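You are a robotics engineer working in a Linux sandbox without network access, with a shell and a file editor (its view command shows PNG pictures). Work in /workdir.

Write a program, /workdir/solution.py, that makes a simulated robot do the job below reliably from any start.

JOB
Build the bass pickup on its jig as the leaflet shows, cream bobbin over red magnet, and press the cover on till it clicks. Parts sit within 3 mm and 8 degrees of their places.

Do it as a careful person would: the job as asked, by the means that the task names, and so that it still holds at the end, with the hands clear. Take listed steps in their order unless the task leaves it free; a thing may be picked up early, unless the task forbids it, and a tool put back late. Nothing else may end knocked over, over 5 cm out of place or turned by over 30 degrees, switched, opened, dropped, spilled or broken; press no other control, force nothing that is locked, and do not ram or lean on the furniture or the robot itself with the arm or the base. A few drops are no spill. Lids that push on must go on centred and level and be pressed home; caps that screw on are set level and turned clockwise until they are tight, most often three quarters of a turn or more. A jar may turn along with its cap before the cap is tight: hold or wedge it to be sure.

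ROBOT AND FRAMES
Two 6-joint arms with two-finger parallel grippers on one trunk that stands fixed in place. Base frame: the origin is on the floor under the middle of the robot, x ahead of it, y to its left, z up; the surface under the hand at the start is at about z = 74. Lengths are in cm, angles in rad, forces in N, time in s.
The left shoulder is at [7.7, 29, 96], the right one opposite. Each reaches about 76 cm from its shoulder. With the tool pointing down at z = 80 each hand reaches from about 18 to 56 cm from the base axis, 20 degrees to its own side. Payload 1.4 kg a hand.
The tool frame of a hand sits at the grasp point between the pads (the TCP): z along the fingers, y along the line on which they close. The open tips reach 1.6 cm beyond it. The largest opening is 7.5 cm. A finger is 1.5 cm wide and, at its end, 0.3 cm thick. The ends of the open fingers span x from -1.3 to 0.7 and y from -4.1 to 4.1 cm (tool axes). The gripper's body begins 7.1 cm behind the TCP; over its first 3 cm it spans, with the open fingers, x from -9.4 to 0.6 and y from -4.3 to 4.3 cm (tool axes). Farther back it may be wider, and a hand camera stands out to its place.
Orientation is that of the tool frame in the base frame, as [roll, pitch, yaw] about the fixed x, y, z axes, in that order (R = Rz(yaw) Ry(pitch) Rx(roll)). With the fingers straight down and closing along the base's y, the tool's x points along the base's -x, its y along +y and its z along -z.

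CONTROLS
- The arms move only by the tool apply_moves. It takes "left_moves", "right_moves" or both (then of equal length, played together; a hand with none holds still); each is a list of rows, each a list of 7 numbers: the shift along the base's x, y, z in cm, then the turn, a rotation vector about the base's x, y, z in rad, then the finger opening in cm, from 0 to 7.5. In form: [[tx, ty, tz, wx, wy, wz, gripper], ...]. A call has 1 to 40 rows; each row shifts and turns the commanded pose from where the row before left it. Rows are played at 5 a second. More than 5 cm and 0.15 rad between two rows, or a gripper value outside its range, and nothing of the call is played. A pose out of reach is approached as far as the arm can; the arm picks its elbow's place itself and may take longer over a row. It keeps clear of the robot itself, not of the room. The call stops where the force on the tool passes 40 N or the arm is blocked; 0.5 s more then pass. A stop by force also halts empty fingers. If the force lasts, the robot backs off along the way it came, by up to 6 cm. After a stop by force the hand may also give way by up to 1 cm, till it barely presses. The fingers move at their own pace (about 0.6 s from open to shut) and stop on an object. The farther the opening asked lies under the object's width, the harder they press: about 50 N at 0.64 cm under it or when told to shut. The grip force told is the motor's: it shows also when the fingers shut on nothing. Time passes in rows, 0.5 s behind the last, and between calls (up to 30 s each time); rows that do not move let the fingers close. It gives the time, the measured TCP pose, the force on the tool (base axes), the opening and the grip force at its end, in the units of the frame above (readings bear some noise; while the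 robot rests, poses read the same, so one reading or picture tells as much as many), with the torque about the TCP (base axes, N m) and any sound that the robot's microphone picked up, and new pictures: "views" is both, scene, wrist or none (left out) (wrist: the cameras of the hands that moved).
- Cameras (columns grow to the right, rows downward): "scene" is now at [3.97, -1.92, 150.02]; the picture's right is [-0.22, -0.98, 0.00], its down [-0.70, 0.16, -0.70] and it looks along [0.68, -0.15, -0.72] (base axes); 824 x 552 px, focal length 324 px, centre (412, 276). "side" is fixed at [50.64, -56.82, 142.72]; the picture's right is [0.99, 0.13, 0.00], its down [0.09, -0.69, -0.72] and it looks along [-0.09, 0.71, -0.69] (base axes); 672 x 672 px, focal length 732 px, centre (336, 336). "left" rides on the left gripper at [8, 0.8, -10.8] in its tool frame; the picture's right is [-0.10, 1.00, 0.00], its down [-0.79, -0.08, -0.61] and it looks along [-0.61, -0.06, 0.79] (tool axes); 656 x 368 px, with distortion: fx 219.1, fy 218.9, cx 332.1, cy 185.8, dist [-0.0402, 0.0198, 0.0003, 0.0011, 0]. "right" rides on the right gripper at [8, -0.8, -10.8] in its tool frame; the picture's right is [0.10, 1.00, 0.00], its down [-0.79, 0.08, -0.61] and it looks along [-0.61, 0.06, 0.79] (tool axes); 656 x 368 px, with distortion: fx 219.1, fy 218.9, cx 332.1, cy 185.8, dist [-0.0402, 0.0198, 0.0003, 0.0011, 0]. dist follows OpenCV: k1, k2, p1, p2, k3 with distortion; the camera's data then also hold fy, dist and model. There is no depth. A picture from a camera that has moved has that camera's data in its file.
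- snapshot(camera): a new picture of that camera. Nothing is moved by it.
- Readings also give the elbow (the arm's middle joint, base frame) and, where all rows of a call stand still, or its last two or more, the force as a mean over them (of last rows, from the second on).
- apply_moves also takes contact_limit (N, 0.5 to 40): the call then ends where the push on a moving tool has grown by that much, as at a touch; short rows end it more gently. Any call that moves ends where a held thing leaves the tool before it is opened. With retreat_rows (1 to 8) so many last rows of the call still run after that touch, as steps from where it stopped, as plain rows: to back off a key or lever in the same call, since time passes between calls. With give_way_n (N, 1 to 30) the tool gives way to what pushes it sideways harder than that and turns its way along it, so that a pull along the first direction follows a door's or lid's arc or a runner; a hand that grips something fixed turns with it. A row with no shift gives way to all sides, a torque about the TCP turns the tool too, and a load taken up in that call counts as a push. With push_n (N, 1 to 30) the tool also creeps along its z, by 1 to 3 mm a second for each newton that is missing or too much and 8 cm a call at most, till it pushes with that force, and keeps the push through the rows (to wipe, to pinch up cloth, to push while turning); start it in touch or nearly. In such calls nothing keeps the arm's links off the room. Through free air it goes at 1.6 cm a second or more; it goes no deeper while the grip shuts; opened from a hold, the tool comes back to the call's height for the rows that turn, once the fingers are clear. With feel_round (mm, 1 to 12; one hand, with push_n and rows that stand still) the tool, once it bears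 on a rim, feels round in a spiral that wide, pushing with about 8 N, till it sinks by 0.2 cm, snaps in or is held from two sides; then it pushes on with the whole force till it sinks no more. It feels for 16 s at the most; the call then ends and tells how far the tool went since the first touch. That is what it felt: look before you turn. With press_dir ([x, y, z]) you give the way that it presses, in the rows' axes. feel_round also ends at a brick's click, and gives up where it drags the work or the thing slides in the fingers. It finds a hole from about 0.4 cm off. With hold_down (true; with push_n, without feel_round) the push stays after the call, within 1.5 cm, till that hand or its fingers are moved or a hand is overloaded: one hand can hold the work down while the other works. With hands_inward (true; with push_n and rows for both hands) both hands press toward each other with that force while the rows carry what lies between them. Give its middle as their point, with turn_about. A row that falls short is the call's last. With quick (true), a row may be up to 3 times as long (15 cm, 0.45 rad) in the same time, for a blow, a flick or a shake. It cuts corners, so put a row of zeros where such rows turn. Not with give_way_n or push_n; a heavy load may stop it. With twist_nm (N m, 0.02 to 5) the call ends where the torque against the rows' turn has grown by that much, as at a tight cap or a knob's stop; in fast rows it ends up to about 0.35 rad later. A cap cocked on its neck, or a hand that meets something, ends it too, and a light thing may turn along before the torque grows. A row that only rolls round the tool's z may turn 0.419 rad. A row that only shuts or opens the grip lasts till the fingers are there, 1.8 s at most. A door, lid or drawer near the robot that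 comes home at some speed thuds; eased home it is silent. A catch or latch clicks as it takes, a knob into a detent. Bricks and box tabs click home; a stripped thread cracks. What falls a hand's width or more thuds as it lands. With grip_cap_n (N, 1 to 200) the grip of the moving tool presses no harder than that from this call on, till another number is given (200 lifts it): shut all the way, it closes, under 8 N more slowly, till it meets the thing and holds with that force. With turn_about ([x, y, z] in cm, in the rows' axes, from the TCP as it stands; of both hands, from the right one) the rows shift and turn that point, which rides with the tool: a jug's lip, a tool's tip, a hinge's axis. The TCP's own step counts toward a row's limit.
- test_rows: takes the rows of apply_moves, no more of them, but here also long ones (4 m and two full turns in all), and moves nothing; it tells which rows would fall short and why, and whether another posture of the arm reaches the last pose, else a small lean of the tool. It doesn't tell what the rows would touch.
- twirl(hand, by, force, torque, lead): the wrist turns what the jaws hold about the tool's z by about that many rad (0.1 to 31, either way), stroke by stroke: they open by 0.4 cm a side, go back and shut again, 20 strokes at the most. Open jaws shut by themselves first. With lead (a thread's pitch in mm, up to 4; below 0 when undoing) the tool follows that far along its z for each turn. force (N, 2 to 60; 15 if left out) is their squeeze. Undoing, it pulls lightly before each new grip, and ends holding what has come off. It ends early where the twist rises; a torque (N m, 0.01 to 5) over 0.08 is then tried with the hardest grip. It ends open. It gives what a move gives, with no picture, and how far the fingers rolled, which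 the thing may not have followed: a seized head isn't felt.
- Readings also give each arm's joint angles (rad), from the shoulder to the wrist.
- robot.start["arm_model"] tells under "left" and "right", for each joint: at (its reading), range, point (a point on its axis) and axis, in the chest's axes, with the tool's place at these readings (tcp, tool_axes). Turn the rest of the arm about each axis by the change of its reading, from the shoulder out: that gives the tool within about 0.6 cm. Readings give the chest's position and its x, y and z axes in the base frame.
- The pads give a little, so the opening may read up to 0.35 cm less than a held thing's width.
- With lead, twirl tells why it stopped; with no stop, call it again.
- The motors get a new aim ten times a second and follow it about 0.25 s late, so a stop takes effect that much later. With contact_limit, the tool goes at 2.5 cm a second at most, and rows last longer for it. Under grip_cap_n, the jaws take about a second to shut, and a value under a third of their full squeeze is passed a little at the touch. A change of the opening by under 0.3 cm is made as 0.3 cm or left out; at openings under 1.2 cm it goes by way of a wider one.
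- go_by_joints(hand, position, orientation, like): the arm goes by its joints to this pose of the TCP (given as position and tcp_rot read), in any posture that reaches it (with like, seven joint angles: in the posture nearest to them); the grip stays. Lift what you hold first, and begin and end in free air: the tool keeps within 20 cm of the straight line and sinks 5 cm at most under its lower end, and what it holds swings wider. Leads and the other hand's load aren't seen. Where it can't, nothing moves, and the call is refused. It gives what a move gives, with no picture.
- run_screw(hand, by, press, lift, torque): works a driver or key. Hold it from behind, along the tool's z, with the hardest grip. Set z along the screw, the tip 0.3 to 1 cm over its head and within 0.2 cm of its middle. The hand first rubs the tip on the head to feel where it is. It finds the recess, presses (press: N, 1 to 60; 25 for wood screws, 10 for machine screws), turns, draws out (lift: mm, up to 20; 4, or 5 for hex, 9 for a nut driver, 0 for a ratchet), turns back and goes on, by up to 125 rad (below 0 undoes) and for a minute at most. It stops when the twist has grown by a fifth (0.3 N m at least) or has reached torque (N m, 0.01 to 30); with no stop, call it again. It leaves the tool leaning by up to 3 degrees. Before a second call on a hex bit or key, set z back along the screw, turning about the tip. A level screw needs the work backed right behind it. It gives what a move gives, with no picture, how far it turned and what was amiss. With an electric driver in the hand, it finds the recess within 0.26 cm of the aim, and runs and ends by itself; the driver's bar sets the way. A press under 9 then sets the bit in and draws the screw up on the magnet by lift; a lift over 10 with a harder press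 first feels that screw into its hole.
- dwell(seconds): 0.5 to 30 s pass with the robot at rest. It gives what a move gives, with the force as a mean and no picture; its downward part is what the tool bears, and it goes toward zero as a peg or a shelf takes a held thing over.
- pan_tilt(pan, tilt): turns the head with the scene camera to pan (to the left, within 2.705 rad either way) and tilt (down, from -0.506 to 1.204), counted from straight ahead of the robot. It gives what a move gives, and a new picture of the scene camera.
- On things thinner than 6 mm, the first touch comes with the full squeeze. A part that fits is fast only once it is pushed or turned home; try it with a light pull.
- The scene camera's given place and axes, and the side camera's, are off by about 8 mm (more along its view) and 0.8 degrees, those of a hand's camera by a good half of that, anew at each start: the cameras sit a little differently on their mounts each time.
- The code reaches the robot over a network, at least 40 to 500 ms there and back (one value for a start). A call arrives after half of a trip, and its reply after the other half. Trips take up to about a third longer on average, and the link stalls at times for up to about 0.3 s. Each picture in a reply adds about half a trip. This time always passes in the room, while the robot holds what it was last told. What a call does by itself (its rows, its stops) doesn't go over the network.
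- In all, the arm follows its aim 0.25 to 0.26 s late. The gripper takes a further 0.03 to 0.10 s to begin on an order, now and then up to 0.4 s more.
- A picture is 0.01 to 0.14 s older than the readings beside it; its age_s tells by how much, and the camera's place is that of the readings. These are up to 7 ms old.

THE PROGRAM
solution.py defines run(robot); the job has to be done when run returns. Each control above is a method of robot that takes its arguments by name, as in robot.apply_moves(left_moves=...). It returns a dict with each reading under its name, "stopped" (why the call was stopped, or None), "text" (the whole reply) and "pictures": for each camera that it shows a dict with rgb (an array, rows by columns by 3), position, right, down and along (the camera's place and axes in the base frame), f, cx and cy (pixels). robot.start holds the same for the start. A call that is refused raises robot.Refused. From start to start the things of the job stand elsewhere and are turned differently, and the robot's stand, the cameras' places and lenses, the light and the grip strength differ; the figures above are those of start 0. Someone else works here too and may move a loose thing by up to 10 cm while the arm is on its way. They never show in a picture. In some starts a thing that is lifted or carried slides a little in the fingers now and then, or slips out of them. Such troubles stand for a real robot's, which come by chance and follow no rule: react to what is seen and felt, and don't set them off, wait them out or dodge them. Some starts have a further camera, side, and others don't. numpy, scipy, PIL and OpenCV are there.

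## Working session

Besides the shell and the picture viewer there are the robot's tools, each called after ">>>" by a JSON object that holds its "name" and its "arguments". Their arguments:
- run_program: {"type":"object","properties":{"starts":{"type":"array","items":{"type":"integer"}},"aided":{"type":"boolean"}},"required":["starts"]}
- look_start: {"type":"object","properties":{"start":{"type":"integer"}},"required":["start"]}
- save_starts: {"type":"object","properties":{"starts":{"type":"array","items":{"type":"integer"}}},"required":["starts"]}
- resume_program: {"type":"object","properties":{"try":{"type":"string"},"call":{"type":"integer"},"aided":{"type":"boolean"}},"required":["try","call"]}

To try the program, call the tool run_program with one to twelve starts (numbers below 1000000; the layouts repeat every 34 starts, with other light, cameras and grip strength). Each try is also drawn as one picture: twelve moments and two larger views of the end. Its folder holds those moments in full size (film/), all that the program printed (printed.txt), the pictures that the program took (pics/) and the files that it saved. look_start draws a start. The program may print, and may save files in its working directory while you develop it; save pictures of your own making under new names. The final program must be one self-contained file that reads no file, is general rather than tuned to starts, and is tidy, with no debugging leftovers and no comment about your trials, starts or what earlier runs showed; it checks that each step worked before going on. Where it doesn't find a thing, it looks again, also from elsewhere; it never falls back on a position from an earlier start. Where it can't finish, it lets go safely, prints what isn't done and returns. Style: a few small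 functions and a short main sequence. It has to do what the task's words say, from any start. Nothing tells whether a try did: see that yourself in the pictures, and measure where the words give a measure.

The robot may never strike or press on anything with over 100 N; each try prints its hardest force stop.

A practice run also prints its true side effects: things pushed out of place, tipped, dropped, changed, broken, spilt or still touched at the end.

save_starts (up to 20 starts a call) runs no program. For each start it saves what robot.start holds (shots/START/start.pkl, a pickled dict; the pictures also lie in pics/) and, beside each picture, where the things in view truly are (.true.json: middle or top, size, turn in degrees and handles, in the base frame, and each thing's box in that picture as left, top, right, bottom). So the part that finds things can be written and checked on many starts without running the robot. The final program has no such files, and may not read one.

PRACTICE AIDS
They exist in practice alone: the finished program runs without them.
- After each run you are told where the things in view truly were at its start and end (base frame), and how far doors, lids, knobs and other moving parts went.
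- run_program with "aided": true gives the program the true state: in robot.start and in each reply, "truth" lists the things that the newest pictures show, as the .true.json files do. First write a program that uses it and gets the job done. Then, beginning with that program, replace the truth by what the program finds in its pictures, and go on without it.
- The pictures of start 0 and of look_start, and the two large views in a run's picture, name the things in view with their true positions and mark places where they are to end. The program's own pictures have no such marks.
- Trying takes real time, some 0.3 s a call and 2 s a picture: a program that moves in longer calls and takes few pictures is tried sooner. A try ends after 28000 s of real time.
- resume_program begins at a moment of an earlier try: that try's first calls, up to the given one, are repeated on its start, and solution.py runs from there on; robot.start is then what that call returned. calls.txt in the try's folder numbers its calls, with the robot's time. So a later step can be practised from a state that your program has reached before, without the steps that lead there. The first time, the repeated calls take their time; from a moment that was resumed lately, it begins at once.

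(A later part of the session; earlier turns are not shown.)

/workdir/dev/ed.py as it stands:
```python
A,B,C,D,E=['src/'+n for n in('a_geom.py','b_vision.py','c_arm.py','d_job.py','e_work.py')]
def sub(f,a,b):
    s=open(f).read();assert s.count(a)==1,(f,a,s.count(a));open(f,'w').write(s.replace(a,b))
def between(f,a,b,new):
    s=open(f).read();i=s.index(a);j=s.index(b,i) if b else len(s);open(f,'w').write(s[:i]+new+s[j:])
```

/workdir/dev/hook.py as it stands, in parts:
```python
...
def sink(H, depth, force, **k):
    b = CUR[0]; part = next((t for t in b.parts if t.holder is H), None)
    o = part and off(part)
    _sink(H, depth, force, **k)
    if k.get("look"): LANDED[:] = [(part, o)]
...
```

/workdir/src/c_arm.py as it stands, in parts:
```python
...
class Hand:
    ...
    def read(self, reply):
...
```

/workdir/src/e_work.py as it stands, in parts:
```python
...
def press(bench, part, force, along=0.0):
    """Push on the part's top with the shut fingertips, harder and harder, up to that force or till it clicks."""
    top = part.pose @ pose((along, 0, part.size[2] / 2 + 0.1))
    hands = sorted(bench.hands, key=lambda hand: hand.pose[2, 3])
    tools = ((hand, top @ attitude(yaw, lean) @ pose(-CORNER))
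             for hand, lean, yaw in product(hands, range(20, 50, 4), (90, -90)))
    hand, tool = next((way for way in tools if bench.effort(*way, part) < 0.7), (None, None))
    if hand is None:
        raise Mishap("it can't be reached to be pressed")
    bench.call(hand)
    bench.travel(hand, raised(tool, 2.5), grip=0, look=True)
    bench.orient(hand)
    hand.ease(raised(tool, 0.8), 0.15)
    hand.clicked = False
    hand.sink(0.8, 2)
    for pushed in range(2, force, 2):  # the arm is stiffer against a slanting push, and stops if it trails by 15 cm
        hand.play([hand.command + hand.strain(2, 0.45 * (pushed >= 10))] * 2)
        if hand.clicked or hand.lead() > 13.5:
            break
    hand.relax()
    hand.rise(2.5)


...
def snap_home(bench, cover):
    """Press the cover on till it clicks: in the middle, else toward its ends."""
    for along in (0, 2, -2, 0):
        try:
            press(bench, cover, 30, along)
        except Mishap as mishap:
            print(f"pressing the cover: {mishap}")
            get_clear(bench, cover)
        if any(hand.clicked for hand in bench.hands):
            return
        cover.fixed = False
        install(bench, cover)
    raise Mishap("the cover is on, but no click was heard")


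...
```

```bash
cd /workdir && cat src/a_geom.py src/b_vision.py; cat dev/hook.py; cat sm.sh
```

```text
"""Builds a bass pickup on its jig with two soft-jointed arms.

The parts are found by colour and measured by fitting their edges in the hand
cameras' pictures. Every grasp and every placing is checked, and tried again
where it has failed. Lengths are in cm; poses are 4 x 4 matrices.
"""
from collections import namedtuple
from contextlib import suppress
from itertools import islice, product

import cv2
import numpy as np
from numpy.linalg import inv, norm
from scipy.spatial import ConvexHull
from scipy.spatial.transform import Rotation

TABLE = 74.0
UP = np.array([0.0, 0.0, 1.0])
RNG = np.random.default_rng(0)


# ---------------------------------------------------------------- geometry

def first(items):
    return items[0]


def unit(v):
    return v / np.maximum(norm(v, axis=-1, keepdims=True), 1e-12)


def pose(place=(0, 0, 0), turn=(0, 0, 0)):
    """A pose from a place and a rotation matrix or vector."""
    turn = np.array(turn, float)
    T = np.eye(4)
    T[:3, :3] = turn if turn.ndim == 2 else cv2.Rodrigues(turn)[0]
    T[:3, 3] = place
    return T


def spin(axis, degrees):
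    return pose(turn=np.eye(3)[axis] * np.radians(degrees))


def level(x, y, z, yaw):
    return pose((x, y, z)) @ spin(2, yaw)


def heading(T):
    return np.degrees(np.arctan2(T[1, 0], T[0, 0]))


def apply(T, points):
    return np.asarray(points) @ T[:3, :3].T + T[:3, 3]


def nudge(T, step):
    """T shifted by step[:3] and turned by step[3:] about its own origin."""
    moved = pose(turn=step[3:]) @ T
    moved[:3, 3] = T[:3, 3] + step[:3]
    return moved


def gap(A, B):
    """The step that nudges A onto B."""
    turn = Rotation.from_matrix(B[:3, :3] @ A[:3, :3].T).as_rotvec()
    return np.r_[B[:3, 3] - A[:3, 3], turn]


def tilt(T):
    return np.degrees(np.arccos(np.clip(T[2, 2], -1, 1)))


def raised(T, height):
    return pose((0, 0, height)) @ T


def doubt(*sd):
    """A pose covariance from three deviations in cm and three in degrees."""
    return np.diag(np.r_[sd[:3], np.radians(sd[3:])] ** 2)


# ------------------------------------------------------------------ shapes
# An edge sample is a row: point, direction, the normals of the two faces that
# meet there, and a radius where it stands for the side of a rod.

def line(a, b, count, face=UP, other=None, radius=0.0):
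    a, b = np.array(a, float), np.array(b, float)
    along = np.linspace(0, 1, count + 2)[1:-1]
    rest = np.r_[unit(b - a), face, face if other is None else other, radius]
    return np.c_[a + np.outer(along, b - a), np.tile(rest, (count, 1))]


def arc(x, y, z, radius, count, start=0.0, span=360.0, face=UP):
    angle = np.radians(start + span * (np.arange(count) + 0.5) / count)
    out = np.c_[np.cos(angle), np.sin(angle), 0 * angle]
    return np.c_[radius * out + (x, y, z), np.cross(UP, out), 0 * out + face, out, 0 * angle]


def outline(length, width, z, radius=0.0, y=0.0, face=UP, pitch=0.4):
    """The rim of a face that is a rounded rectangle."""
    rows = []
    for k, (sx, sy) in enumerate([(1, 1), (-1, 1), (-1, -1), (1, -1)]):
        corner = np.array([sx * (length / 2 - radius), y + sy * (width / 2 - radius), z])
        out = spin(2, 90 * k)[:3, 0]
        run = (length if k % 2 else width) - 2 * radius
        end = corner + radius * out
        rows.append(line(end - run * np.cross(UP, out), end, round(run / pitch), face, out))
        if radius:
            rows.append(arc(*corner, radius, round(5 * radius), 90 * k, 90, face))
    return np.vstack(rows)


def rod(x, y, z0, z1, radius, count):
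    return np.vstack([line((x, y, z0), (x, y, z1), count, radius=s * radius) for s in (1, -1)])


def carried(T, edges):
    return np.c_[apply(T, edges[:, :3]), (edges[:, 3:12].reshape(-1, 3) @ T[:3, :3].T).reshape(-1, 9), edges[:, 12]]


def block(length, width, z0, z1, x=0.0, y=0.0):
    return np.array(list(product((x - length / 2, x + length / 2), (y - width / 2, y + width / 2), (z0, z1))))


def bar_edges(size, counts):
    rows = []
    for axis, sa, sb in product(range(3), (1, -1), (1, -1)):
        along, a, b = np.roll(np.eye(3), -axis, 0)
        middle, half = (sa * a + sb * b) * size / 2, along * size / 2
        rows.append(line(middle - half, middle + half, counts[axis], sa * a, sb * b))
    return np.vstack(rows)


def frame_points(*size):
    return bar_edges(np.array(size), [2 + int(side / 0.4) for side in size])[:, :3]


def plate_edges():
    rows = []
    for sx, sy in product((1, -1), repeat=2):
        rim = np.array([(0, 2.5, 0), (4.66, 2.5, 0), (4.66, 0.81, 0), (5.5, 0.51, 0), (5.73, 0, 0)]) * (sx, sy, 1)
        for a, b, count in zip(rim, rim[1:], (11, 5, 2, 1)):
            out = sx * sy * unit(np.cross(UP, b - a))
            rows += [line(a + 0.125 * UP, b + 0.125 * UP, count), line(a - 0.125 * UP, b - 0.125 * UP, count, out)]
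        rows += [rod(3.9 * sx, 1.1 * sy, 0.2, 1.25, 0.15, 3), arc(5.2 * sx, 0, 0.125, 0.23, 4, 90 - 90 * sy, 180)]
    return np.vstack(rows)


def finger_edges(opening):
    rows = []
    for s in (1, -1):
        path = np.array([(-3.333, 0, -2.5), (-0.709, 0, 1.315), (0.706, 0, 1.315), (0.706, 0.234, 1.315),
                         (0.706, 0.708, -1.355), (0.706, 2.2, -4.916)])
        path[:, 1] = s * (path[:, 1] + opening / 2)
        rows += [line(a, b, n, (1, 0, 0)) for a, b, n in zip(path, path[1:], (16, 0, 1, 10, 16))]
    return np.vstack(rows)


def finger_hulls(opening):
    cuts = [(1.32, -0.71, 0.24), (-1.36, -2.55, 0.71), (-4.9, -4.6, 2.2), (-7.0, -6.0, 2.8)]
    return [np.array([(x, s * (opening / 2 + y), z) for z, back, thick in pair
                      for x, y in ((0.71, 0), (0.71, thick), (back, 0), (back, 0.2))])
            for s in (1, -1) for pair in (cuts[:2], cuts[1:])]


def finger_points(opening):
    return np.vstack([np.linspace(hull[i], hull[j], 12) for hull in finger_hulls(opening)
                      for i, j in ((0, 4), (1, 5), (2, 6), (0, 2), (1, 3))])


POLE_X = 1.95 * np.array([-1.5, -0.5, 0.5, 1.5])
GRIPPER_BODY = block(10.1, 11.0, -11.0, -6.9, x=-4.35)
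HAND_BULK = np.vstack([frame_points(10, width, height)[::2] - (4.4, 0, back)
                       for width, height, back in ((8.6, 3, 8.6), (11, 4, 12.1), (8, 13, 20.6))])
CAMERA_BULK = frame_points(4.2, 4.2, 2.3)[::2] - (0, 0, 1.15)
SIZES = dict(jig=(15, 9.6, 2.0), tray=(14, 7, 1.15), rest=(3.5, 2.0, 0.3), plate=(9.3, 5.0, 0.25),
             magnet=(7.2, 1.2, 0.6), bobbin=(8.6, 2.1, 1.2), cover=(9.15, 4.83, 2.1), pole=(0.95, 0.95, 1.8))
BOXES = dict(plate=[block(9.3, 5, -0.125, 0.125), block(8.1, 2.5, 0, 1.5)],
             rest=[block(0.95, 5.9, -0.15, 0.75, x=x) for x in (2.2, -2.2)],
             amplifier=[block(14.2, 32, 0, 5.8, x=-7.1), block(6, 28, 0, 11.8, x=-3.5),
                        block(7, 29.4, 0, 17.5, x=-10.2)])
EDGES = dict(
    jig=[outline(15, 9.6, 1, 0.5, pitch=0.5)]
    + [e for s in (1, -1) for e in (outline(3.4, 1.29, 1, y=3.72 * s), arc(-6.6 * s, 3.6 * s, 1, 0.35, 8),
                                    rod(5.2 * s, 0, 1.1, 1.8, 0.195, 3))],
    tray=[outline(14, 7, 0.575, 0.4, pitch=0.5)],
    rest=[line((x, -2.9, 0.75), (x, 2.9, 0.75), 14) for x in (2.68, 1.72, -1.72, -2.68)]
    + [line((-1.7, y, 0.15), (1.7, y, 0.15), 8) for y in (1, -1)],
    plate=[plate_edges()],
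    magnet=[bar_edges(np.array([7.16, 1.165, 0.57]), (14, 8, 3))],
    bobbin=[outline(8.6, 2.11, 0.6, 0.85), outline(8.6, 2.11, 0.48, 0.85, face=-UP)]
    + [arc(x, 0, 0.6, 0.485, 12) for x in POLE_X] + [arc(x, 0, 0.6, 0.17, 6) for x in (3.9, -3.9)],
    cover=[outline(9.15, 4.83, 1.05, 0.77), outline(9.15, 4.83, -1.05, 0.77, face=-UP)]
    + [arc(x, y, 1.05, 0.527, 10) for x, y in product(POLE_X, (1.1, -1.1))],
    pole=[rod(0, 0, -0.85, 0.85, 0.475, 6), arc(0, 0, 0.895, 0.445, 18), arc(0, 0, -0.88, 0.455, 16, face=-UP)])


# ------------------------------------------------------------------ vision

# Colour against the bench's wood: brightness, red over green, green over blue.
COLOURS = dict(jig=(0.5, -0.24, -0.13), tray=(0.0, -0.6, -0.7), rest=(0.2, -0.3, -0.02), plate=(-0.05, -0.12, 0.41),
               red=(-0.35, 0.72, -0.33), blue=(-0.2, -0.6, -0.92), cream=(0.68, -0.35, -0.38),
               black=(-0.55, -0.24, -0.4), cover=(-0.8, -0.28, -0.41), amplifier=(-0.55, 0.36, -0.36))
HUES = dict(red=((0, 1, -0.8), 0.4), blue=((0, -0.5, -1), 0.7))  # the plane that parts a magnet's colour from the rest
TINT = np.array([[1 / 3, 1, 0], [1 / 3, -1, 1], [1 / 3, 0, -1]])
FAINT = dict(pole=0.22, cover=0.27)  # the least match of things whose edges show poorly
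CELL = 0.2
Fit = namedtuple("Fit", "match seen pose cov")  # match: the share of the seen samples that lie on picture edges


class Thing:
    """Something on the bench. While a hand holds it, its pose is in that hand's frame."""

    def __init__(self, name, kind):
        self.name, self.kind, self.size = name, kind, np.array(SIZES[kind], float)
        self.label = name if name == kind else f"{name} {kind}"
        self.edges, self.hull = np.vstack(EDGES[kind]), block(*self.size[:2], -self.size[2] / 2, self.size[2] / 2)
        self.boxes = BOXES.get(kind, [self.hull])
        self.pose, self.holder, self.match = np.eye(4), None, 0.0
        self.base = self.offset = None  # the thing on which it belongs, and its pose on that
        self.fixed = self.taken = False  # whether it serves as a landmark, and whether a hand has had it
        self.before = None  # a pole's pose in the tray, with sights of the bench at that time
        self.missed = []  # the poses of the tool at grasps that have failed

    def seats(self):
        """Its place in the pickup, either way round."""
        return [self.base.pose @ self.offset @ spin(2, turn) for turn in (0, 180)]

    def misfit(self):
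        """The step from its seat to where it is, and how far each of its corners is from its place."""
        T = self.holder.pose @ self.pose if self.holder else self.pose
        seat = max(self.seats(), key=lambda S: S[:3, 0] @ T[:3, 0])
        if self.kind == "pole":
            seat = level(*seat[:3, 3], heading(T))
        return gap(seat, T), apply(inv(seat) @ T, self.hull) - self.hull


class View:
    """One picture with its lens, and the camera's pose as the robot reads it."""

    def __init__(self, shot):
        self.focal = np.array([shot["f"], shot.get("fy", shot["f"])])
        self.centre = np.array([shot["cx"], shot["cy"]])
        self.lens = np.array(shot.get("dist", [0] * 5), float)
        axes = np.array([shot["right"], shot["down"], shot["along"]]).T
        self.pose = pose(shot["position"], Rotation.from_matrix(axes).as_matrix())
        self.image = cv2.GaussianBlur(np.asarray(shot["rgb"], np.float32), (0, 0), 0.6)
        self.oriented = None  # whether it has shown where the hand is; None till that is tried
        every = np.log(self.image[::3, ::3].reshape(-1, 3) + 8) @ TINT
        wood = (abs(every[:, 1] - 0.43) < 0.17) & (abs(every[:, 2] - 0.58) < 0.27) & (every[:, 0] > 4.2)
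        self.wood = np.median(every[wood], 0) if wood.sum() > 200 else (4.85, 0.42, 0.58)

    def project(self, points):
        x, y = (points[:, :2] / np.maximum(points[:, 2:], 0.5)).T
        k1, k2, p1, p2 = self.lens[:4]
        r = np.minimum(x * x + y * y, 5)
        k = 1 + k1 * r + k2 * r * r
        bent = np.c_[x * k + 2 * p1 * x * y + p2 * (r + 2 * x * x), y * k + 2 * p2 * x * y + p1 * (r + 2 * y * y)]
        return bent * self.focal + self.centre

    def inside(self, pixels):
        return ((pixels > 3) & (pixels < np.array(self.image.shape[1::-1]) - 4)).all(-1)

    def sample(self, pixels):
        return cv2.remap(self.image, pixels.astype(np.float32), None, cv2.INTER_CUBIC, borderMode=cv2.BORDER_REPLICATE)

    def tints(self, pixels):
        """Colours at these pixels, relative to the wood in the picture."""
        return np.log(np.maximum(self.sample(pixels), 0) + 8) @ TINT - self.wood


def hidden(points, hull):
    """Which of these points, in the camera's frame, lie behind the convex hull."""
    planes = ConvexHull(hull).equations
    rate = points @ planes[:, :3].T
    depth = -planes[:, 3] / np.where(abs(rate) < 1e-9, 1e-9, rate)
    enter, leave = np.where(rate < 0, depth, -9).max(1), np.where(rate >= 0, depth, 9).min(1)
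    return (enter < leave) & (enter < 0.99) & (leave > 0)


def likeness(tints, name):
    colour = np.array(COLOURS[name])
    leeway = np.r_[0.25 if colour[0] > 0.4 else 0.45, np.full(2, 0.06 + 0.22 * norm(colour[1:]))]
    return np.exp(-0.5 * (((tints - colour) / leeway) ** 2).sum(-1))


def level_grid(middle, reach):
    ticks = np.arange(-reach, reach, CELL)
    return np.stack(np.meshgrid(ticks, ticks, [0], indexing="ij"), -1)[:, :, 0] + middle


def grid_tints(view, frame, grid, hulls):
    """The colours at the points of a grid, and which of them the view shows."""
    points = apply(frame, grid.reshape(-1, 3))
    pixels = view.project(points)
    seen = view.inside(pixels) & (points[:, 2] > 2)
    for hull in hulls:
        seen[seen] = ~hidden(points[seen], hull)
    return view.tints(pixels.reshape(len(grid), -1, 2)), seen.reshape(len(grid), -1)


def colour_map(view, camera, name, middle, reach, hulls=()):
    """A level grid about middle, and how much each of its cells has the named colour."""
    grid = level_grid(middle, reach)
    tints, seen = grid_tints(view, inv(camera), grid, hulls)
    return grid, np.where(seen, np.minimum(2 * likeness(tints, name), 1), 0.3).astype(np.float32)


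def differences(grid, old, new):
    """How well a small patch, in which two lists of like sights differ, fits each point of the grid."""
    total = count = 0
    for pair in zip(old, new):
        (was, shown), (now, seen) = (grid_tints(view, frame, grid, hulls) for view, frame, hulls in pair)
        leeway = 0.2 * cv2.morphologyEx(was, cv2.MORPH_GRADIENT, np.ones((3, 3)))
        total += np.minimum(norm(np.maximum(abs(now - was) - leeway, 0), axis=-1), 0.3) * (shown & seen)
        count += shown & seen
    narrow, wide = (cv2.GaussianBlur(total / (count + 0.7), (0, 0), radius / CELL) for radius in (0.4, 1.5))
    return narrow - wide


def find(view, camera, thing, middle, reach, hulls=()):
    """The best level pose of a thing by colour and outline, near middle, and its score."""
    rise = 0 if thing.kind in ("magnet", "cover") else thing.size[2] / 2
    grid, alike = colour_map(view, camera, thing.name, middle + rise * UP, reach + 6, hulls)
    away = norm(grid[..., :2] - middle[:2], axis=-1)
    handicap = np.where(away > reach, 9, 0.1 * away / reach)
    half = int(thing.size[0] / 2 / CELL) + 12
    u, v = np.mgrid[-half:half + 1, -half:half + 1] * CELL
    best = (-9, None)
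    for yaw in np.arange(0, 180, 3):
        c, s = np.cos(np.radians(yaw)), np.sin(np.radians(yaw))
        beyond = np.maximum(abs(c * u + s * v) - thing.size[0] / 2, abs(c * v - s * u) - thing.size[1] / 2)
        core = np.clip(0.5 - beyond / CELL, 0, 1)
        ring = np.clip(0.5 - (beyond - 0.9) / CELL, 0, 1) - core
        score = cv2.filter2D(alike, -1, core / core.sum() - ring / ring.sum()) - handicap
        at = np.unravel_index(score.argmax(), score.shape)
        if score[at] > best[0]:
            best = (score[at], level(*grid[at][:2], middle[2], yaw))
    return best[1], best[0]


def trace(view, edges, T):
    """Camera points, pixels and picture normals of edge samples, and which face the camera."""
    points, along = apply(T, edges[:, :3]), edges[:, 3:6] @ T[:3, :3].T
    points = points + edges[:, 12:] * unit(np.cross(along, points))
    pixels = view.project(points)
    run = view.project(points + 0.01 * along) - pixels
    sight = unit(points) @ T[:3, :3]
    facing = np.minimum((edges[:, 6:9] * sight).sum(1), (edges[:, 9:12] * sight).sum(1)) < -0.12
    facing = np.where(edges[:, 12] != 0, norm(np.cross(edges[:, 3:6], sight), axis=1) > 0.4, facing)
    return points, pixels, unit(np.c_[run[:, 1], -run[:, 0]]), facing & (points[:, 2] > 2) & view.inside(pixels)


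def silhouette(edges, T):
    """Those of a bar's edges that bound it as seen from the camera."""
    sight = unit(apply(T, edges[:, :3])) @ T[:3, :3]
    bounding = ((edges[:, 6:9] * sight).sum(1) < 0) != ((edges[:, 9:12] * sight).sum(1) < 0)
    return np.c_[edges[:, :6], -sight, -sight, edges[:, 12]][bounding]


def edge_peaks(view, pixels, normals, radius, hue):
    """Offsets and weights of the four strongest picture edges along each normal; with a hue, of those that bound it."""
    steps = np.arange(-radius - 1.5, radius + 1.6, 0.5)
    path = pixels[:, None] + steps[None, :, None] * normals[:, None]
    side = 0.8 * np.c_[-normals[:, 1], normals[:, 0]][:, None]
    one, two = view.sample(path + side), view.sample(path - side)
    slope = norm((one + two)[:, 2:] - (one + two)[:, :-2], axis=2) / 2
    strength = np.maximum(slope - 0.5 * norm(one - two, axis=2)[:, 1:-1], 0)[:, 1:-1]
    a, b, c = slope[:, :-2], slope[:, 1:-1], slope[:, 2:]
    weight = ((b > a) & (b >= c)) * strength ** 1.5 / (strength ** 1.5 + 40)
    if hue:
        sides = [view.tints(path[:, 2:-2] + s * normals[:, None]) for s in (2, -2)]
        own = [np.clip((tints @ hue[0] - hue[1]) * 3 + 0.5, 0, 1) for tints in sides]
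        weight = np.sqrt(weight) * abs(own[0] - own[1])
    offset = steps[2:-2] + 0.25 * np.clip((a - c) / np.minimum(a - 2 * b + c, -1e-6), -1, 1)
    top = np.argsort(-weight, 1)[:, :4]
    return np.take_along_axis(offset, top, 1), np.take_along_axis(weight, top, 1)


def align(slopes, offsets, weights, prior, home, starts, widths):
    """From many starts, the step that lays most samples on picture edges."""
    steps = starts
    for width in widths:
        near = weights * np.exp(-0.5 * ((offsets - (steps @ slopes.T)[..., None]) / width) ** 2)
        share = near / (near.sum(2, keepdims=True) + 0.25) / (width + 0.15) ** 2
        info = (slopes.T * share.sum(2)[:, None]) @ slopes + prior
        steps = np.linalg.solve(info, ((share * offsets).sum(2) @ slopes + prior @ home)[..., None])[..., 0]
    match = (weights * np.exp(-0.5 * ((offsets - (steps @ slopes.T)[..., None]) / 0.7) ** 2)).max(2)
    best = (match.sum(1) - 0.25 * (((steps - home) @ prior) * (steps - home)).sum(1)).argmax()
    return steps[best], inv(info[best]), match[best]


def linearise(view, edges, place, T):
    """Pixels and normals of the seen edge samples, and how the pixels move with the pose."""
    _, pixels, normals, seen = trace(view, edges, place(T))
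    moves = np.stack([trace(view, edges, place(nudge(T, d)))[1] - pixels for d in 1e-5 * np.eye(6)], -1) / 1e-5
    return pixels[seen], normals[seen], moves[seen]


def fit(shots, start, cov, hue=None):
    """Move a pose within its covariance till the edges fit the pictures.

    A shot is a view, the edges that it may show, and the function that takes the pose to the edges' pose
    before the camera.
    """
    x, spread = np.zeros(6), cov + 1e-9 * np.eye(6)
    prior = inv(spread)
    for scale, tries, widths in ((1, 80, (3, 3, 2, 2, 1.4, 1, 0.8)), (0.35, 30, (1.5, 1.2, 1, 0.8, 0.7)),
                                 (0, 1, (0.9, 0.7, 0.6, 0.5)), (0, 1, (0.6, 0.5, 0.5))):
        starts = scale * RNG.standard_normal((tries, 6)) @ np.linalg.cholesky(spread).T
        starts[0] = 0
        clues = []
        for shot in shots:
            pixels, normals, moves = linearise(*shot, nudge(start, x))
            if len(pixels) >= 8:
                slopes = np.einsum("ni,nid->nd", normals, moves)
                radius = np.clip(2.5 * (starts @ slopes.T).std(), 3, 16)
                clues.append((slopes, *edge_peaks(shot[0], pixels, normals, radius, hue)))
        if not clues:
            return Fit(0.0, 0, start, cov)
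        step, result, match = align(*map(np.vstack, zip(*clues)), prior, -x, starts, widths)
        x = x + step
    return Fit(match.mean(), len(match), nudge(start, x), result)


def visible(thing, T, hulls):
    """The edges of a thing, at pose T before the camera, that the hulls do not hide."""
    edges = silhouette(thing.edges, T) if thing.name in HUES else thing.edges
    return edges[~np.any([hidden(apply(T, edges[:, :3]), hull) for hull in hulls], 0)]


def measure(thing, sights, *options):
    """Find the thing's pose. An option is a pose, its covariance, and by how much its match must beat the others'."""
    fits = [fit([(view, visible(thing, frame @ T, hulls), frame.__matmul__) for view, frame, hulls in sights],
                T, cov, hue=HUES.get(thing.name)) for T, cov, _ in options]
    most, power = max(found.seen for found in fits) + 1, 0.2 if thing.kind == "pole" else 0.5
    scores = [found.match * (found.seen / most) ** power - option[2] for found, option in zip(fits, options)]
    best = fits[np.argmax(scores)]
    thing.match, shows = best.match, best.match > FAINT.get(thing.kind, 0.33)
    if shows:
        thing.pose = best.pose
    return shows


# ---- development hooks
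import pickle, time, sys, copy, builtins
np.set_printoptions(precision=2, suppress=True, linewidth=200)
TRACE = open("trace.txt", "w", buffering=1)
DEG = np.array([1, 1, 1, 57.3, 57.3, 57.3])
CALLS = [0, 0.0]
NPIC = dict(left=0, right=0, scene=0)
def say(*a): builtins.print(f"[{CALLS[0]} {CALLS[1]:.0f}s]", *a, file=TRACE)
def print(*a): say("PRINT", *a); builtins.print(*a)
class Spy:
    def __init__(s, r): s.r = r; s.start = r.start; s.Refused = r.Refused; s.truth = {}
    def __getattr__(s, n):
        def f(**k):
            o = getattr(s.r, n)(**k); CALLS[0] += 1; CALLS[1] = o.get("time", CALLS[1])
            odd = [l for l in o["text"].split("\n") if "reach" in l or not l.startswith(("time:", "left", "right", "chest", "head pan", "stops so far"))]
            if o["stopped"] or odd: say("  !", n, o["stopped"], " | ".join(odd)[:400])
            for c in o.get("pictures") or {}: NPIC[c] = NPIC.get(c, 0) + 1
            if "truth" in o and o.get("pictures"): pickle.dump((CALLS[0], o["truth"]), open("truth.pkl", "ab"))
            return o
        return f
def off(part):
    T = part.holder.pose @ part.pose if part.holder else part.pose
    return gap(max(part.seats(), key=lambda S: S[:3, 0] @ T[:3, 0]), T) * DEG
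def snap(b, hand):
    return dict(eye=hand.eye, opening=hand.opening, bias=hand.bias, bias_cov=hand.bias_cov, q=hand.q, sag=hand.sag,
                things=[(t.name, t.kind, t.pose, t.holder and t.holder.side, t.fixed) for t in b.things])
_fit, LAST = fit, []
def fit(*a, **k): r = _fit(*a, **k); LAST.append(r); return r
_orient, NOTE = Bench.orient, [""]
def orient(b, hand):
    before, h0 = snap(b, hand), hand.pose; LAST.clear()
    r = _orient(b, hand)
    NOTE[0] = f"[{' '.join(f'{f.match:.2f}/{f.seen}' for f in LAST)} dh {norm(gap(h0, hand.pose)[:3]):.2f}]"
    pickle.dump(dict(call=CALLS[0], side=hand.side, pic=NPIC[hand.side], thing=0, before=before, after=snap(b, hand)), open("fits.pkl", "ab"))
    if CALLS[0] < 16 and not b.parts[0].fixed: say("  cal", hand.side, NOTE[0], hand.bias[:6] * 1e3, hand.bias[6:])
    return r
_sight, CUR = Bench.sight, [None, None]
def sight(b, hand, thing): CUR[:] = b, hand; return _sight(b, hand, thing)
_measure = measure
def measure(thing, sights, *options):
    b, hand = CUR
    before, p0 = snap(b, hand), thing.pose; LAST.clear()
    r = _measure(thing, sights, *options)
    pickle.dump(dict(call=CALLS[0], side=hand.side, pic=NPIC[hand.side], thing=b.things.index(thing), before=before, after=snap(b, hand), n=len(sights)), open("fits.pkl", "ab"))
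    if (thing.fixed or thing.kind == "rest") and r: return r
    if thing.holder and thing.match > 0.45 and norm(gap(p0, thing.pose)[:3]) < 0.04 and norm(gap(p0, thing.pose)[3:]) < 0.02: return r
    near = thing.base is not None and thing.base.fixed and norm(off(thing)[:2]) < 1 and not thing.holder
    d = gap(p0, thing.pose) * DEG
    M = [f.match for f in LAST]
    say(f"  {hand.side[0]} {thing.name}{'*' if thing.holder else ''} {thing.match:.2f}#{M.index(thing.match)}{f'({M[0]:.2f})' if M.index(thing.match) else ''} {NOTE[0]} d {norm(d[:3]):.2f}/{norm(d[3:]):.1f}",
        f"OFF{off(thing).round(2)}" if near else "" if thing.holder else f"at{thing.pose[:3, 3]} {heading(thing.pose):.0f} {tilt(thing.pose):.0f}")
    NOTE[0] = ""
    return r
_sink, _settle = Hand.sink, Hand.settle
HELD, RES = [None], []
def settle(H, target, *a, **k):
    _settle(H, target, *a, **k); g = gap(target, H.pose); RES.append(f"{norm(g[:2]):.2f}/{g[2]:.2f}")
    pickle.dump(dict(call=CALLS[0], side=H.side, g=g, q=H.q, sag=H.sag, way=H.way, cmd=H.command), open("settle.pkl", "ab"))
def sink(H, depth, force, **k):
    b = CUR[0]; part = next((t for t in b.parts if t.holder is H), None)
    o = part and off(part)
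    _sink(H, depth, force, **k)
    if k.get("look"): LANDED[:] = [(part, o)]
LANDED = []
def orient2(b, hand):
    r = orient(b, hand)
    if LANDED:
        part, o = LANDED.pop()
        say(f"  LAND {NOTE[0]} {' '.join(RES[-4:])} from {o[:3].round(2)} to {off(part).round(2)} F{hand.reply[hand.side + '_wrist_force'][2]}"); NOTE[0] = ""; RES.clear()
    return r
Hand.sink, Hand.settle = sink, settle
_release = release
def release(hand, part):
    p0 = hand.pose; R = []; pl = hand.play
    def play(*a, **k): pl(*a, **k); R.append(gap(p0, hand.pose)[:3])
    hand.play = play
    try: _release(hand, part)
    finally: del hand.play
    say("  release", *R, "sag", (hand.sag * 1e3).round())
Bench.sight, Bench.orient = sight, orient2
def traced(name, show=lambda r, *a: r):
    f = globals()[name]
    def g(*a, **k):
        try: r = f(*a, **k)
        except Mishap as e: say(name, "MISHAP", e); raise
        except Exception:
            import traceback; say("Error", traceback.format_exc()); raise
        say(name, next((x.name for x in a if isinstance(x, Thing)), ""), show(r, *a))
        return r
    globals()[name] = g
def showplan(r, b, part, *a):
    H, g, direct = r
    if H is None: return None
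    T = part.pose @ g
    return f"{H.side} {direct} tilt {180 - tilt(T):.0f} yaw {np.degrees(np.arctan2(-T[0, 1], T[1, 1])):.0f} at {apply(g, CORNER)} q {np.degrees(H.joints(T)[0]).round()}"
traced("plan", showplan)
traced("pick", lambda r, b, part: f"open {part.holder.opening} corner {apply(inv(part.pose), CORNER)}")
traced("put_aside"); traced("install", lambda *a: True)
traced("press", lambda r, b, *a: (any(h.clicked for h in b.hands), RELAXED[-1]))
RELAXED, _relax = [None], Hand.relax
def relax(H): RELAXED.append((H.side[0], H.reply[H.side + "_wrist_force"][2], round(float(H.lead()), 1))); _relax(H)
Hand.relax = relax
_survey = Bench.survey
def survey(b, pole):
    r = _survey(b, pole); pickle.dump(dict(call=CALLS[0], pole=b.poles.index(pole), n=len(r)), open("survey.pkl", "ab")); return r
Bench.survey = survey
_run = run
def run(robot):
    t0 = time.process_time()
    try: _run(Spy(robot))
    except Exception:
        import traceback; say(traceback.format_exc()); raise
    finally: say("END cpu", round(time.process_time() - t0), "pics", NPIC)
#!/bin/bash
# summary of a run: per start the events that matter
for d in runs/$1_start*; do echo "== $d $(grep END $d/trace.txt | cut -c1-40)"
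awk '/LAND/{n++} /\] pick [a-z]* open/{p++} /\] install [a-z]* (True|False)/{printf "%s%s(%d,%d) ", substr($4,1,3), ($5=="True"?"":"-FAIL"), p, n; n=0; p=0} /\] press /{printf "press%s%s%s%s ", $5,$6,$7,$8} END{print ""}' $d/trace.txt
grep -E "PRINT|heard|Error|DROPPED" $d/trace.txt | cut -c1-130 | head -${2:-8}; done
```

```bash
cd /workdir && cp -r src /tmp/src_030pre && python3 - <<'E'
exec(open('dev/ed.py').read())
sub(E, '''    hand.clicked = False
    hand.sink(0.8, 2)
''', '''    hand.sink(0.8, 2)
''')
sub(E, '''    for along in (0, 2, -2, 0):
        try:
            press(bench, cover, 30, along)
''', '''    for along in (0, 2, -2, 0):
        try:
            if press(bench, cover, 30, along):
                return
''') if False else None
E
grep -n "clicked" src/*.py dev/hook.py; grep -h "heard" runs/02[78]_start*/trace.txt | sed 's/.*heard/heard/' | cut -c1-100 | sort | uniq -c
```

```text
src/c_arm.py:39:        self.sag, self.way, self.grip, self.clicked = np.zeros(6), np.zeros(6), 7.5, False
src/c_arm.py:100:        self.clicked |= any("snap" in sound or "click" in sound for sound in sounds)
src/e_work.py:280:        if hand.clicked or hand.lead() > 13.5:
src/e_work.py:352:        if any(hand.clicked for hand in bench.hands):
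src/e_work.py:379:        print("The pickup is built and its cover has clicked.")
dev/hook.py:101:traced("press", lambda r, b, *a: (any(h.clicked for h in b.hands), RELAXED[-1]))
     20 heard: snap
```

```bash
cd /workdir && python3 - <<'E'
exec(open('dev/ed.py').read())
sub(E, '''    """Press the cover on till it clicks: in the middle, else toward its ends."""
''', '''    """Press the cover on till it clicks: in the middle, else toward its ends."""
    for hand in bench.hands:
        hand.clicked = False
''')
E
./mk.sh && sed -n 262,286p src/e_work.py && grep -n -A18 "^def snap_home" src/e_work.py
```

```text
def press(bench, part, force, along=0.0):
    """Push on the part's top with the shut fingertips, harder and harder, up to that force or till it clicks."""
    top = part.pose @ pose((along, 0, part.size[2] / 2 + 0.1))
    hands = sorted(bench.hands, key=lambda hand: hand.pose[2, 3])
    tools = ((hand, top @ attitude(yaw, lean) @ pose(-CORNER))
             for hand, lean, yaw in product(hands, range(20, 50, 4), (90, -90)))
    hand, tool = next((way for way in tools if bench.effort(*way, part) < 0.7), (None, None))
    if hand is None:
        raise Mishap("it can't be reached to be pressed")
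    bench.call(hand)
    bench.travel(hand, raised(tool, 2.5), grip=0, look=True)
    bench.orient(hand)
    hand.ease(raised(tool, 0.8), 0.15)
    hand.sink(0.8, 2)
    for pushed in range(2, force, 2):  # the arm is stiffer against a slanting push, and stops if it trails by 15 cm
        hand.play([hand.command + hand.strain(2, 0.45 * (pushed >= 10))] * 2)
        if hand.clicked or hand.lead() > 13.5:
            break
    hand.relax()
    hand.rise(2.5)


def fasten(part):
344:def snap_home(bench, cover):
345-    """Press the cover on till it clicks: in the middle, else toward its ends."""
346-    for hand in bench.hands:
347-        hand.clicked = False
348-    for along in (0, 2, -2, 0):
349-        try:
350-            press(bench, cover, 30, along)
351-        except Mishap as mishap:
352-            print(f"pressing the cover: {mishap}")
353-            get_clear(bench, cover)
354-        if any(hand.clicked for hand in bench.hands):
355-            return
356-        cover.fixed = False
357-        install(bench, cover)
358-    raise Mishap("the cover is on, but no click was heard")
359-
360-
361-def withdraw(bench):
362-    """Set down whatever is still held, and take the hands away."""
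```

>>> {"name": "run_program", "arguments": {"starts": [68,72,76,77,78,79], "aided": true}}

```text
start 68: the program ran to its end; ended at 1136 s after 408 calls; force stops 0; side effects: none; picture: runs/030_start68/film.png
truly, at the start (base frame, cm): brass base plate middle [44.0, 14.2, 76.0], turned -90.0 degrees; red bar magnet middle [49.1, 15.8, 74.3], turned -86.0 degrees; cream bobbin middle [41.9, 0.9, 74.6], turned -107.0 degrees; blue bar magnet middle [56.3, 18.0, 74.5], turned -84.0 degrees; black bobbin middle [39.3, -10.3, 74.6], turned -103.0 degrees; pole piece middle [48.6, -14.1, 75.5], turned -90.0 degrees; pole piece middle [48.6, -17.9, 75.5], turned -90.0 degrees; pole piece middle [52.2, -14.1, 75.5], turned -90.0 degrees; pole piece middle [52.2, -17.9, 75.5], turned -90.0 degrees; pole piece middle [55.8, -14.1, 75.5], turned -90.0 degrees; pole piece middle [55.8, -17.9, 75.5], turned -90.0 degrees; pole piece middle [59.4, -14.1, 75.5], turned -90.0 degrees; pole piece middle [59.4, -17.9, 75.5], turned -90.0 degrees; bass pickup cover middle [63.1, 11.3, 75.0], turned -88.0 degrees; thumb nut middle [42.1, 48.1, 89.7], turned -90.0 degrees; valve cage middle [42.1, 38.0, 86.0], turned -90.0 degrees
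truly, at the end (base frame, cm): brass base plate middle [53.5, -1.0, 76.8], turned -90.0 degrees; red bar magnet middle [52.4, -1.1, 76.5], turned 90.0 degrees; cream bobbin middle [52.4, -1.0, 77.4], turned -90.0 degrees; blue bar magnet middle [54.6, -1.1, 76.5], turned -90.0 degrees; black bobbin middle [54.6, -1.0, 77.4], turned -90.0 degrees; pole piece middle [54.6, 0.0, 77.7], turned -90.0 degrees; pole piece middle [54.6, 1.9, 77.7], turned -90.0 degrees; pole piece middle [54.6, -3.9, 77.7], turned -89.0 degrees; pole piece middle [54.6, -2.0, 77.7], turned -89.0 degrees; pole piece middle [52.4, -0.1, 77.7], turned -92.0 degrees; pole piece middle [52.4, 1.9, 77.7], turned -90.0 degrees; pole piece middle [52.4, -4.0, 77.7], turned -90.0 degrees; pole piece middle [52.4, -2.0, 77.7], turned -91.0 degrees; bass pickup cover middle [53.5, -1.0, 77.3], turned -90.0 degrees; thumb nut middle [42.1, 27.9, 89.7], turned -90.0 degrees; valve cage middle [42.1, 38.0, 86.0], turned -90.0 degrees
truly, parts that move: amplifier tone knob turns from -135 (shut) to 135 (open) degrees: -135 at the start, -135 to -135 on the way, -135 at the end
The pickup is built and its cover has clicked.

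start 72: the program ran to its end; ended at 959 s after 365 calls; force stops 0; side effects: none; picture: runs/030_start72/film.png
truly, at the start (base frame, cm): brass base plate middle [44.0, 14.2, 76.0], turned -90.0 degrees; red bar magnet middle [49.5, 14.2, 74.3], turned -89.0 degrees; cream bobbin middle [42.9, -0.9, 74.6], turned -109.0 degrees; blue bar magnet middle [57.3, 14.1, 74.3], turned -89.0 degrees; black bobbin middle [40.7, -15.3, 74.6], turned -54.0 degrees; pole piece middle [48.6, -14.1, 75.5], turned -90.0 degrees; pole piece middle [48.6, -17.9, 75.5], turned -90.0 degrees; pole piece middle [52.2, -14.1, 75.5], turned -90.0 degrees; pole piece middle [52.2, -17.9, 75.5], turned -90.0 degrees; pole piece middle [55.8, -14.1, 75.5], turned -90.0 degrees; pole piece middle [55.8, -17.9, 75.5], turned -90.0 degrees; pole piece middle [59.4, -14.1, 75.5], turned -90.0 degrees; pole piece middle [59.4, -17.9, 75.5], turned -90.0 degrees; bass pickup cover middle [64.5, 11.4, 75.0], turned -104.0 degrees; thumb nut middle [42.1, 27.9, 89.7], turned -90.0 degrees; rectifier valve middle [42.1, 32.0, 82.6], turned -90.0 degrees
truly, at the end (base frame, cm): brass base plate middle [53.5, -1.0, 76.8], turned -90.0 degrees; cream bobbin middle [52.3, -1.0, 77.4], turned -90.0 degrees; blue bar magnet middle [54.6, -1.1, 76.5], turned -90.0 degrees; black bobbin middle [54.6, -1.0, 77.4], turned -90.0 degrees; pole piece middle [54.6, -0.1, 77.7], turned -91.0 degrees; pole piece middle [54.6, 1.9, 77.7], turned -91.0 degrees; pole piece middle [54.6, -4.0, 77.7], turned -94.0 degrees; pole piece middle [54.6, -2.0, 77.7], turned -91.0 degrees; pole piece middle [52.3, -0.1, 77.7], turned -90.0 degrees; pole piece middle [52.3, 1.9, 77.7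], turned -93.0 degrees; pole piece middle [52.3, -4.0, 77.7], turned -90.0 degrees; pole piece middle [52.3, -2.0, 77.7], turned -90.0 degrees; bass pickup cover middle [64.5, 11.4, 75.0], turned -104.0 degrees; thumb nut middle [42.1, 27.9, 89.7], turned -90.0 degrees; valve cage middle [42.1, 38.0, 86.0], turned -90.0 degrees; rectifier valve middle [42.1, 32.0, 82.6], turned -90.0 degrees
cover: the place is out of reach; trying again
cover: the place is out of reach; trying again
cover: the place is out of reach; trying again
cover: the place is out of reach; trying again
cover: the place is out of reach; trying again
cover: the place is out of reach; trying again
cover: the place is out of reach; trying again
cover: the place is out of reach; trying again
cover: the place is out of reach; trying again
cover: the place is out of reach; trying again
cover: the place is out of reach; trying again
cover: the place is out of reach; trying again
cover: the place is out of reach; trying again
cover: the place is out of reach; trying again
cover: the place is out of reach; trying again
cover: the place is out of reach; trying again
Not done: the cover does not go into its place. Not in place: cover

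start 76: the program ran to its end; ended at 991 s after 412 calls; force stops 0; side effects: none; picture: runs/030_start76/film.png
truly, at the start (base frame, cm): brass base plate middle [44.0, 14.2, 76.0], turned -90.0 degrees; red bar magnet middle [50.9, 14.2, 75.2], turned -90.0 degrees; cream bobbin middle [39.4, 1.7, 74.6], turned -83.0 degrees; blue bar magnet middle [55.1, 14.2, 75.2], turned -90.0 degrees; black bobbin middle [44.2, -8.2, 74.6], turned -96.0 degrees; pole piece middle [48.6, -14.1, 75.5], turned -90.0 degrees; pole piece middle [48.6, -17.9, 75.5], turned -90.0 degrees; pole piece middle [52.2, -14.1, 75.5], turned -90.0 degrees; pole piece middle [52.2, -17.9, 75.5], turned -90.0 degrees; pole piece middle [55.8, -14.1, 75.5], turned -90.0 degrees; pole piece middle [55.8, -17.9, 75.5], turned -90.0 degrees; pole piece middle [59.4, -14.1, 75.5], turned -90.0 degrees; pole piece middle [59.4, -17.9, 75.5], turned -90.0 degrees; bass pickup cover middle [61.1, 15.2, 75.0], turned -69.0 degrees; thumb nut middle [42.1, 48.1, 89.7], turned -90.0 degrees; valve cage middle [42.1, 38.0, 86.0], turned -90.0 degrees
truly, at the end (base frame, cm): brass base plate middle [53.5, -1.0, 76.8], turned -90.0 degrees; red bar magnet middle [52.4, -1.0, 76.5], turned 90.0 degrees; cream bobbin middle [52.4, -1.0, 77.4], turned -90.0 degrees; blue bar magnet middle [54.6, -1.1, 76.5], turned -90.0 degrees; black bobbin middle [54.6, -1.0, 77.4], turned -90.0 degrees; pole piece middle [54.6, -0.1, 77.7], turned -89.0 degrees; pole piece middle [54.6, 1.9, 77.7], turned -90.0 degrees; pole piece middle [54.6, -4.0, 77.7], turned -89.0 degrees; pole piece middle [54.6, -2.0, 77.7], turned -90.0 degrees; pole piece middle [52.4, -0.1, 77.7], turned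 -91.0 degrees; pole piece middle [52.4, 1.9, 77.7], turned -90.0 degrees; pole piece middle [52.4, -4.0, 77.7], turned -90.0 degrees; pole piece middle [52.4, -2.0, 77.7], turned -91.0 degrees; bass pickup cover middle [53.5, -1.0, 77.3], turned -89.0 degrees; thumb nut middle [42.1, 27.9, 89.7], turned -90.0 degrees; valve cage middle [42.1, 38.0, 86.0], turned -90.0 degrees
truly, parts that move: amplifier tone knob turns from -135 (shut) to 135 (open) degrees: -135 at the start, -135 to -135 on the way, -135 at the end
plate: stopped in row 8 (right hand): the held thing left the tool; the commanded pose is now the measured one; trying again
The pickup is built and its cover has clicked.

start 77: the program ran to its end; ended at 1120 s after 444 calls; force stops 0; side effects: none; picture: runs/030_start77/film.png
truly, at the start (base frame, cm): brass base plate middle [44.0, 14.2, 76.0], turned -90.0 degrees; red bar magnet middle [49.2, 13.7, 74.3], turned -94.0 degrees; cream bobbin middle [38.7, 1.6, 74.6], turned -96.0 degrees; blue bar magnet middle [57.1, 11.9, 74.3], turned -91.0 degrees; black bobbin middle [45.5, -8.8, 74.6], turned -90.0 degrees; pole piece middle [48.6, -14.1, 75.5], turned -90.0 degrees; pole piece middle [48.6, -17.9, 75.5], turned -90.0 degrees; pole piece middle [52.2, -14.1, 75.5], turned -90.0 degrees; pole piece middle [52.2, -17.9, 75.5], turned -90.0 degrees; pole piece middle [55.8, -14.1, 75.5], turned -92.0 degrees; pole piece middle [55.8, -17.9, 75.5], turned -90.0 degrees; pole piece middle [59.4, -14.1, 75.5], turned -90.0 degrees; pole piece middle [59.4, -17.9, 75.5], turned -90.0 degrees; bass pickup cover middle [62.8, 14.0, 75.0], turned -85.0 degrees; thumb nut middle [42.1, 27.9, 89.7], turned -90.0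 degrees; flannel middle [35.5, -53.4, 76.0], its own corners [[31.9, -41.4, 74.2], [35.3, -52.5, 74.1], [46.6, -61.9, 75.8], [30.9, -51.9, 74.2]], 24% lying open
truly, at the end (base frame, cm): brass base plate middle [53.5, -1.0, 76.8], turned -90.0 degrees; red bar magnet middle [52.3, -0.9, 76.5], turned 90.0 degrees; cream bobbin middle [52.4, -1.0, 77.4], turned -90.0 degrees; blue bar magnet middle [54.6, -1.0, 76.5], turned -89.0 degrees; black bobbin middle [54.6, -1.0, 77.4], turned -90.0 degrees; pole piece middle [54.6, -0.1, 77.7], turned -92.0 degrees; pole piece middle [54.5, 1.9, 77.7], turned -91.0 degrees; pole piece middle [54.6, -4.0, 77.7], turned -91.0 degrees; pole piece middle [54.6, -2.0, 77.7], turned -91.0 degrees; pole piece middle [52.4, -0.1, 77.7], turned -94.0 degrees; pole piece middle [52.4, 1.9, 77.7], turned -92.0 degrees; pole piece middle [52.4, -4.0, 77.7], turned -88.0 degrees; pole piece middle [52.4, -2.0, 77.7], turned -90.0 degrees; bass pickup cover middle [53.5, -1.0, 77.3], turned -90.0 degrees; thumb nut middle [42.1, 27.9, 89.7], turned -90.0 degrees; valve cage middle [42.1, 38.0, 86.0], turned -90.0 degrees
truly, parts that move: amplifier tone knob turns from -135 (shut) to 135 (open) degrees: -135 at the start, -135 to -135 on the way, -135 at the end
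The pickup is built and its cover has clicked.

start 78: the program ran to its end; ended at 1013 s after 400 calls; force stops 0; side effects: none; picture: runs/030_start78/film.png
truly, at the start (base frame, cm): brass base plate middle [44.0, 14.2, 76.0], turned -90.0 degrees; red bar magnet middle [49.6, 16.1, 74.3], turned -88.0 degrees; cream bobbin middle [39.9, 0.6, 74.6], turned -104.0 degrees; blue bar magnet middle [56.8, 18.1, 74.3], turned -99.0 degrees; black bobbin middle [43.8, -12.7, 74.6], turned -98.0 degrees; pole piece middle [48.6, -14.1, 75.5], turned -90.0 degrees; pole piece middle [48.6, -17.9, 75.5], turned -90.0 degrees; pole piece middle [52.2, -14.1, 75.5], turned -90.0 degrees; pole piece middle [52.2, -17.9, 75.5], turned -90.0 degrees; pole piece middle [55.8, -14.1, 75.5], turned -90.0 degrees; pole piece middle [55.8, -17.9, 75.5], turned -90.0 degrees; pole piece middle [59.4, -14.1, 75.5], turned -90.0 degrees; pole piece middle [59.4, -17.9, 75.5], turned -90.0 degrees; bass pickup cover middle [62.1, 8.1, 75.0], turned -86.0 degrees; thumb nut middle [42.1, 27.9, 89.7], turned -90.0 degrees; flannel middle [35.5, -53.4, 76.0], its own corners [[31.9, -41.4, 74.2], [35.3, -52.5, 74.1], [46.6, -61.9, 75.8], [30.9, -51.9, 74.2]], 24% lying open
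truly, at the end (base frame, cm): brass base plate middle [53.5, -1.0, 76.8], turned -90.0 degrees; red bar magnet middle [52.4, -1.2, 76.5], turned 91.0 degrees; cream bobbin middle [52.4, -1.0, 77.4], turned -90.0 degrees; blue bar magnet middle [54.6, -1.2, 76.5], turned 91.0 degrees; black bobbin middle [54.6, -1.0, 77.4], turned -90.0 degrees; pole piece middle [54.6, -0.1, 77.7], turned -94.0 degrees; pole piece middle [54.6, 1.9, 77.7], turned -95.0 degrees; pole piece middle [54.6, -4.0, 77.7], turned -90.0 degrees; pole piece middle [54.6, -2.0, 77.7], turned -91.0 degrees; pole piece middle [52.4, -0.1, 77.7], turned -90.0 degrees; pole piece middle [52.4, 1.9, 77.7], turned -90.0 degrees; pole piece middle [52.4, -4.0, 77.7], turned -90.0 degrees; pole piece middle [52.4, -2.0, 77.7], turned -90.0 degrees; bass pickup cover middle [53.5, -1.0, 77.3], turned -90.0 degrees; thumb nut middle [42.1, 27.9, 89.7], turned -90.0 degrees; valve cage middle [42.1, 38.0, 86.0], turned -90.0 degrees
truly, parts that move: amplifier tone knob turns from -135 (shut) to 135 (open) degrees: -135 at the start, -135 to -135 on the way, -135 at the end
The pickup is built and its cover has clicked.

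start 79: the program ran to its end; ended at 1060 s after 396 calls; force stops 0; side effects: none; picture: runs/030_start79/film.png
truly, at the start (base frame, cm): brass base plate middle [44.0, 14.2, 76.0], turned -90.0 degrees; red bar magnet middle [49.4, 12.1, 74.3], turned -96.0 degrees; cream bobbin middle [40.7, 1.9, 74.6], turned -89.0 degrees; blue bar magnet middle [56.6, 18.9, 74.3], turned -81.0 degrees; black bobbin middle [38.0, -10.1, 74.6], turned -112.0 degrees; pole piece middle [48.6, -14.1, 75.5], turned -90.0 degrees; pole piece middle [48.6, -17.9, 75.5], turned -90.0 degrees; pole piece middle [52.2, -14.1, 75.5], turned -90.0 degrees; pole piece middle [52.2, -17.9, 75.5], turned -90.0 degrees; pole piece middle [55.8, -14.1, 75.5], turned -90.0 degrees; pole piece middle [55.8, -17.9, 75.5], turned -90.0 degrees; pole piece middle [59.4, -14.1, 75.5], turned -90.0 degrees; pole piece middle [59.4, -17.9, 75.5], turned -90.0 degrees; bass pickup cover middle [63.5, 4.4, 75.0], turned -79.0 degrees; thumb nut middle [42.1, 48.1, 89.7], turned -90.0 degrees; valve cage middle [42.1, 38.0, 86.0], turned -90.0 degrees
truly, at the end (base frame, cm): brass base plate middle [53.5, -1.0, 76.8], turned -90.0 degrees; red bar magnet middle [52.4, -0.9, 76.5], turned -90.0 degrees; cream bobbin middle [52.4, -0.9, 77.4], turned -90.0 degrees; blue bar magnet middle [54.6, -0.9, 76.5], turned -90.0 degrees; black bobbin middle [54.5, -0.9, 77.4], turned -90.0 degrees; pole piece middle [54.5, 0.0, 77.7], turned -90.0 degrees; pole piece middle [54.5, 2.0, 77.7], turned -91.0 degrees; pole piece middle [54.6, -3.9, 77.7], turned -90.0 degrees; pole piece middle [54.6, -1.9, 77.7], turned -90.0 degrees; pole piece middle [52.4, 0.0, 77.7],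 turned -91.0 degrees; pole piece middle [52.4, 2.0, 77.7], turned -92.0 degrees; pole piece middle [52.4, -3.9, 77.7], turned -90.0 degrees; pole piece middle [52.4, -1.9, 77.7], turned -90.0 degrees; bass pickup cover middle [53.5, -1.0, 77.3], turned -90.0 degrees; thumb nut middle [42.1, 27.9, 89.7], turned -90.0 degrees; valve cage middle [42.1, 38.0, 86.0], turned -90.0 degrees
The pickup is built and its cover has clicked.
```

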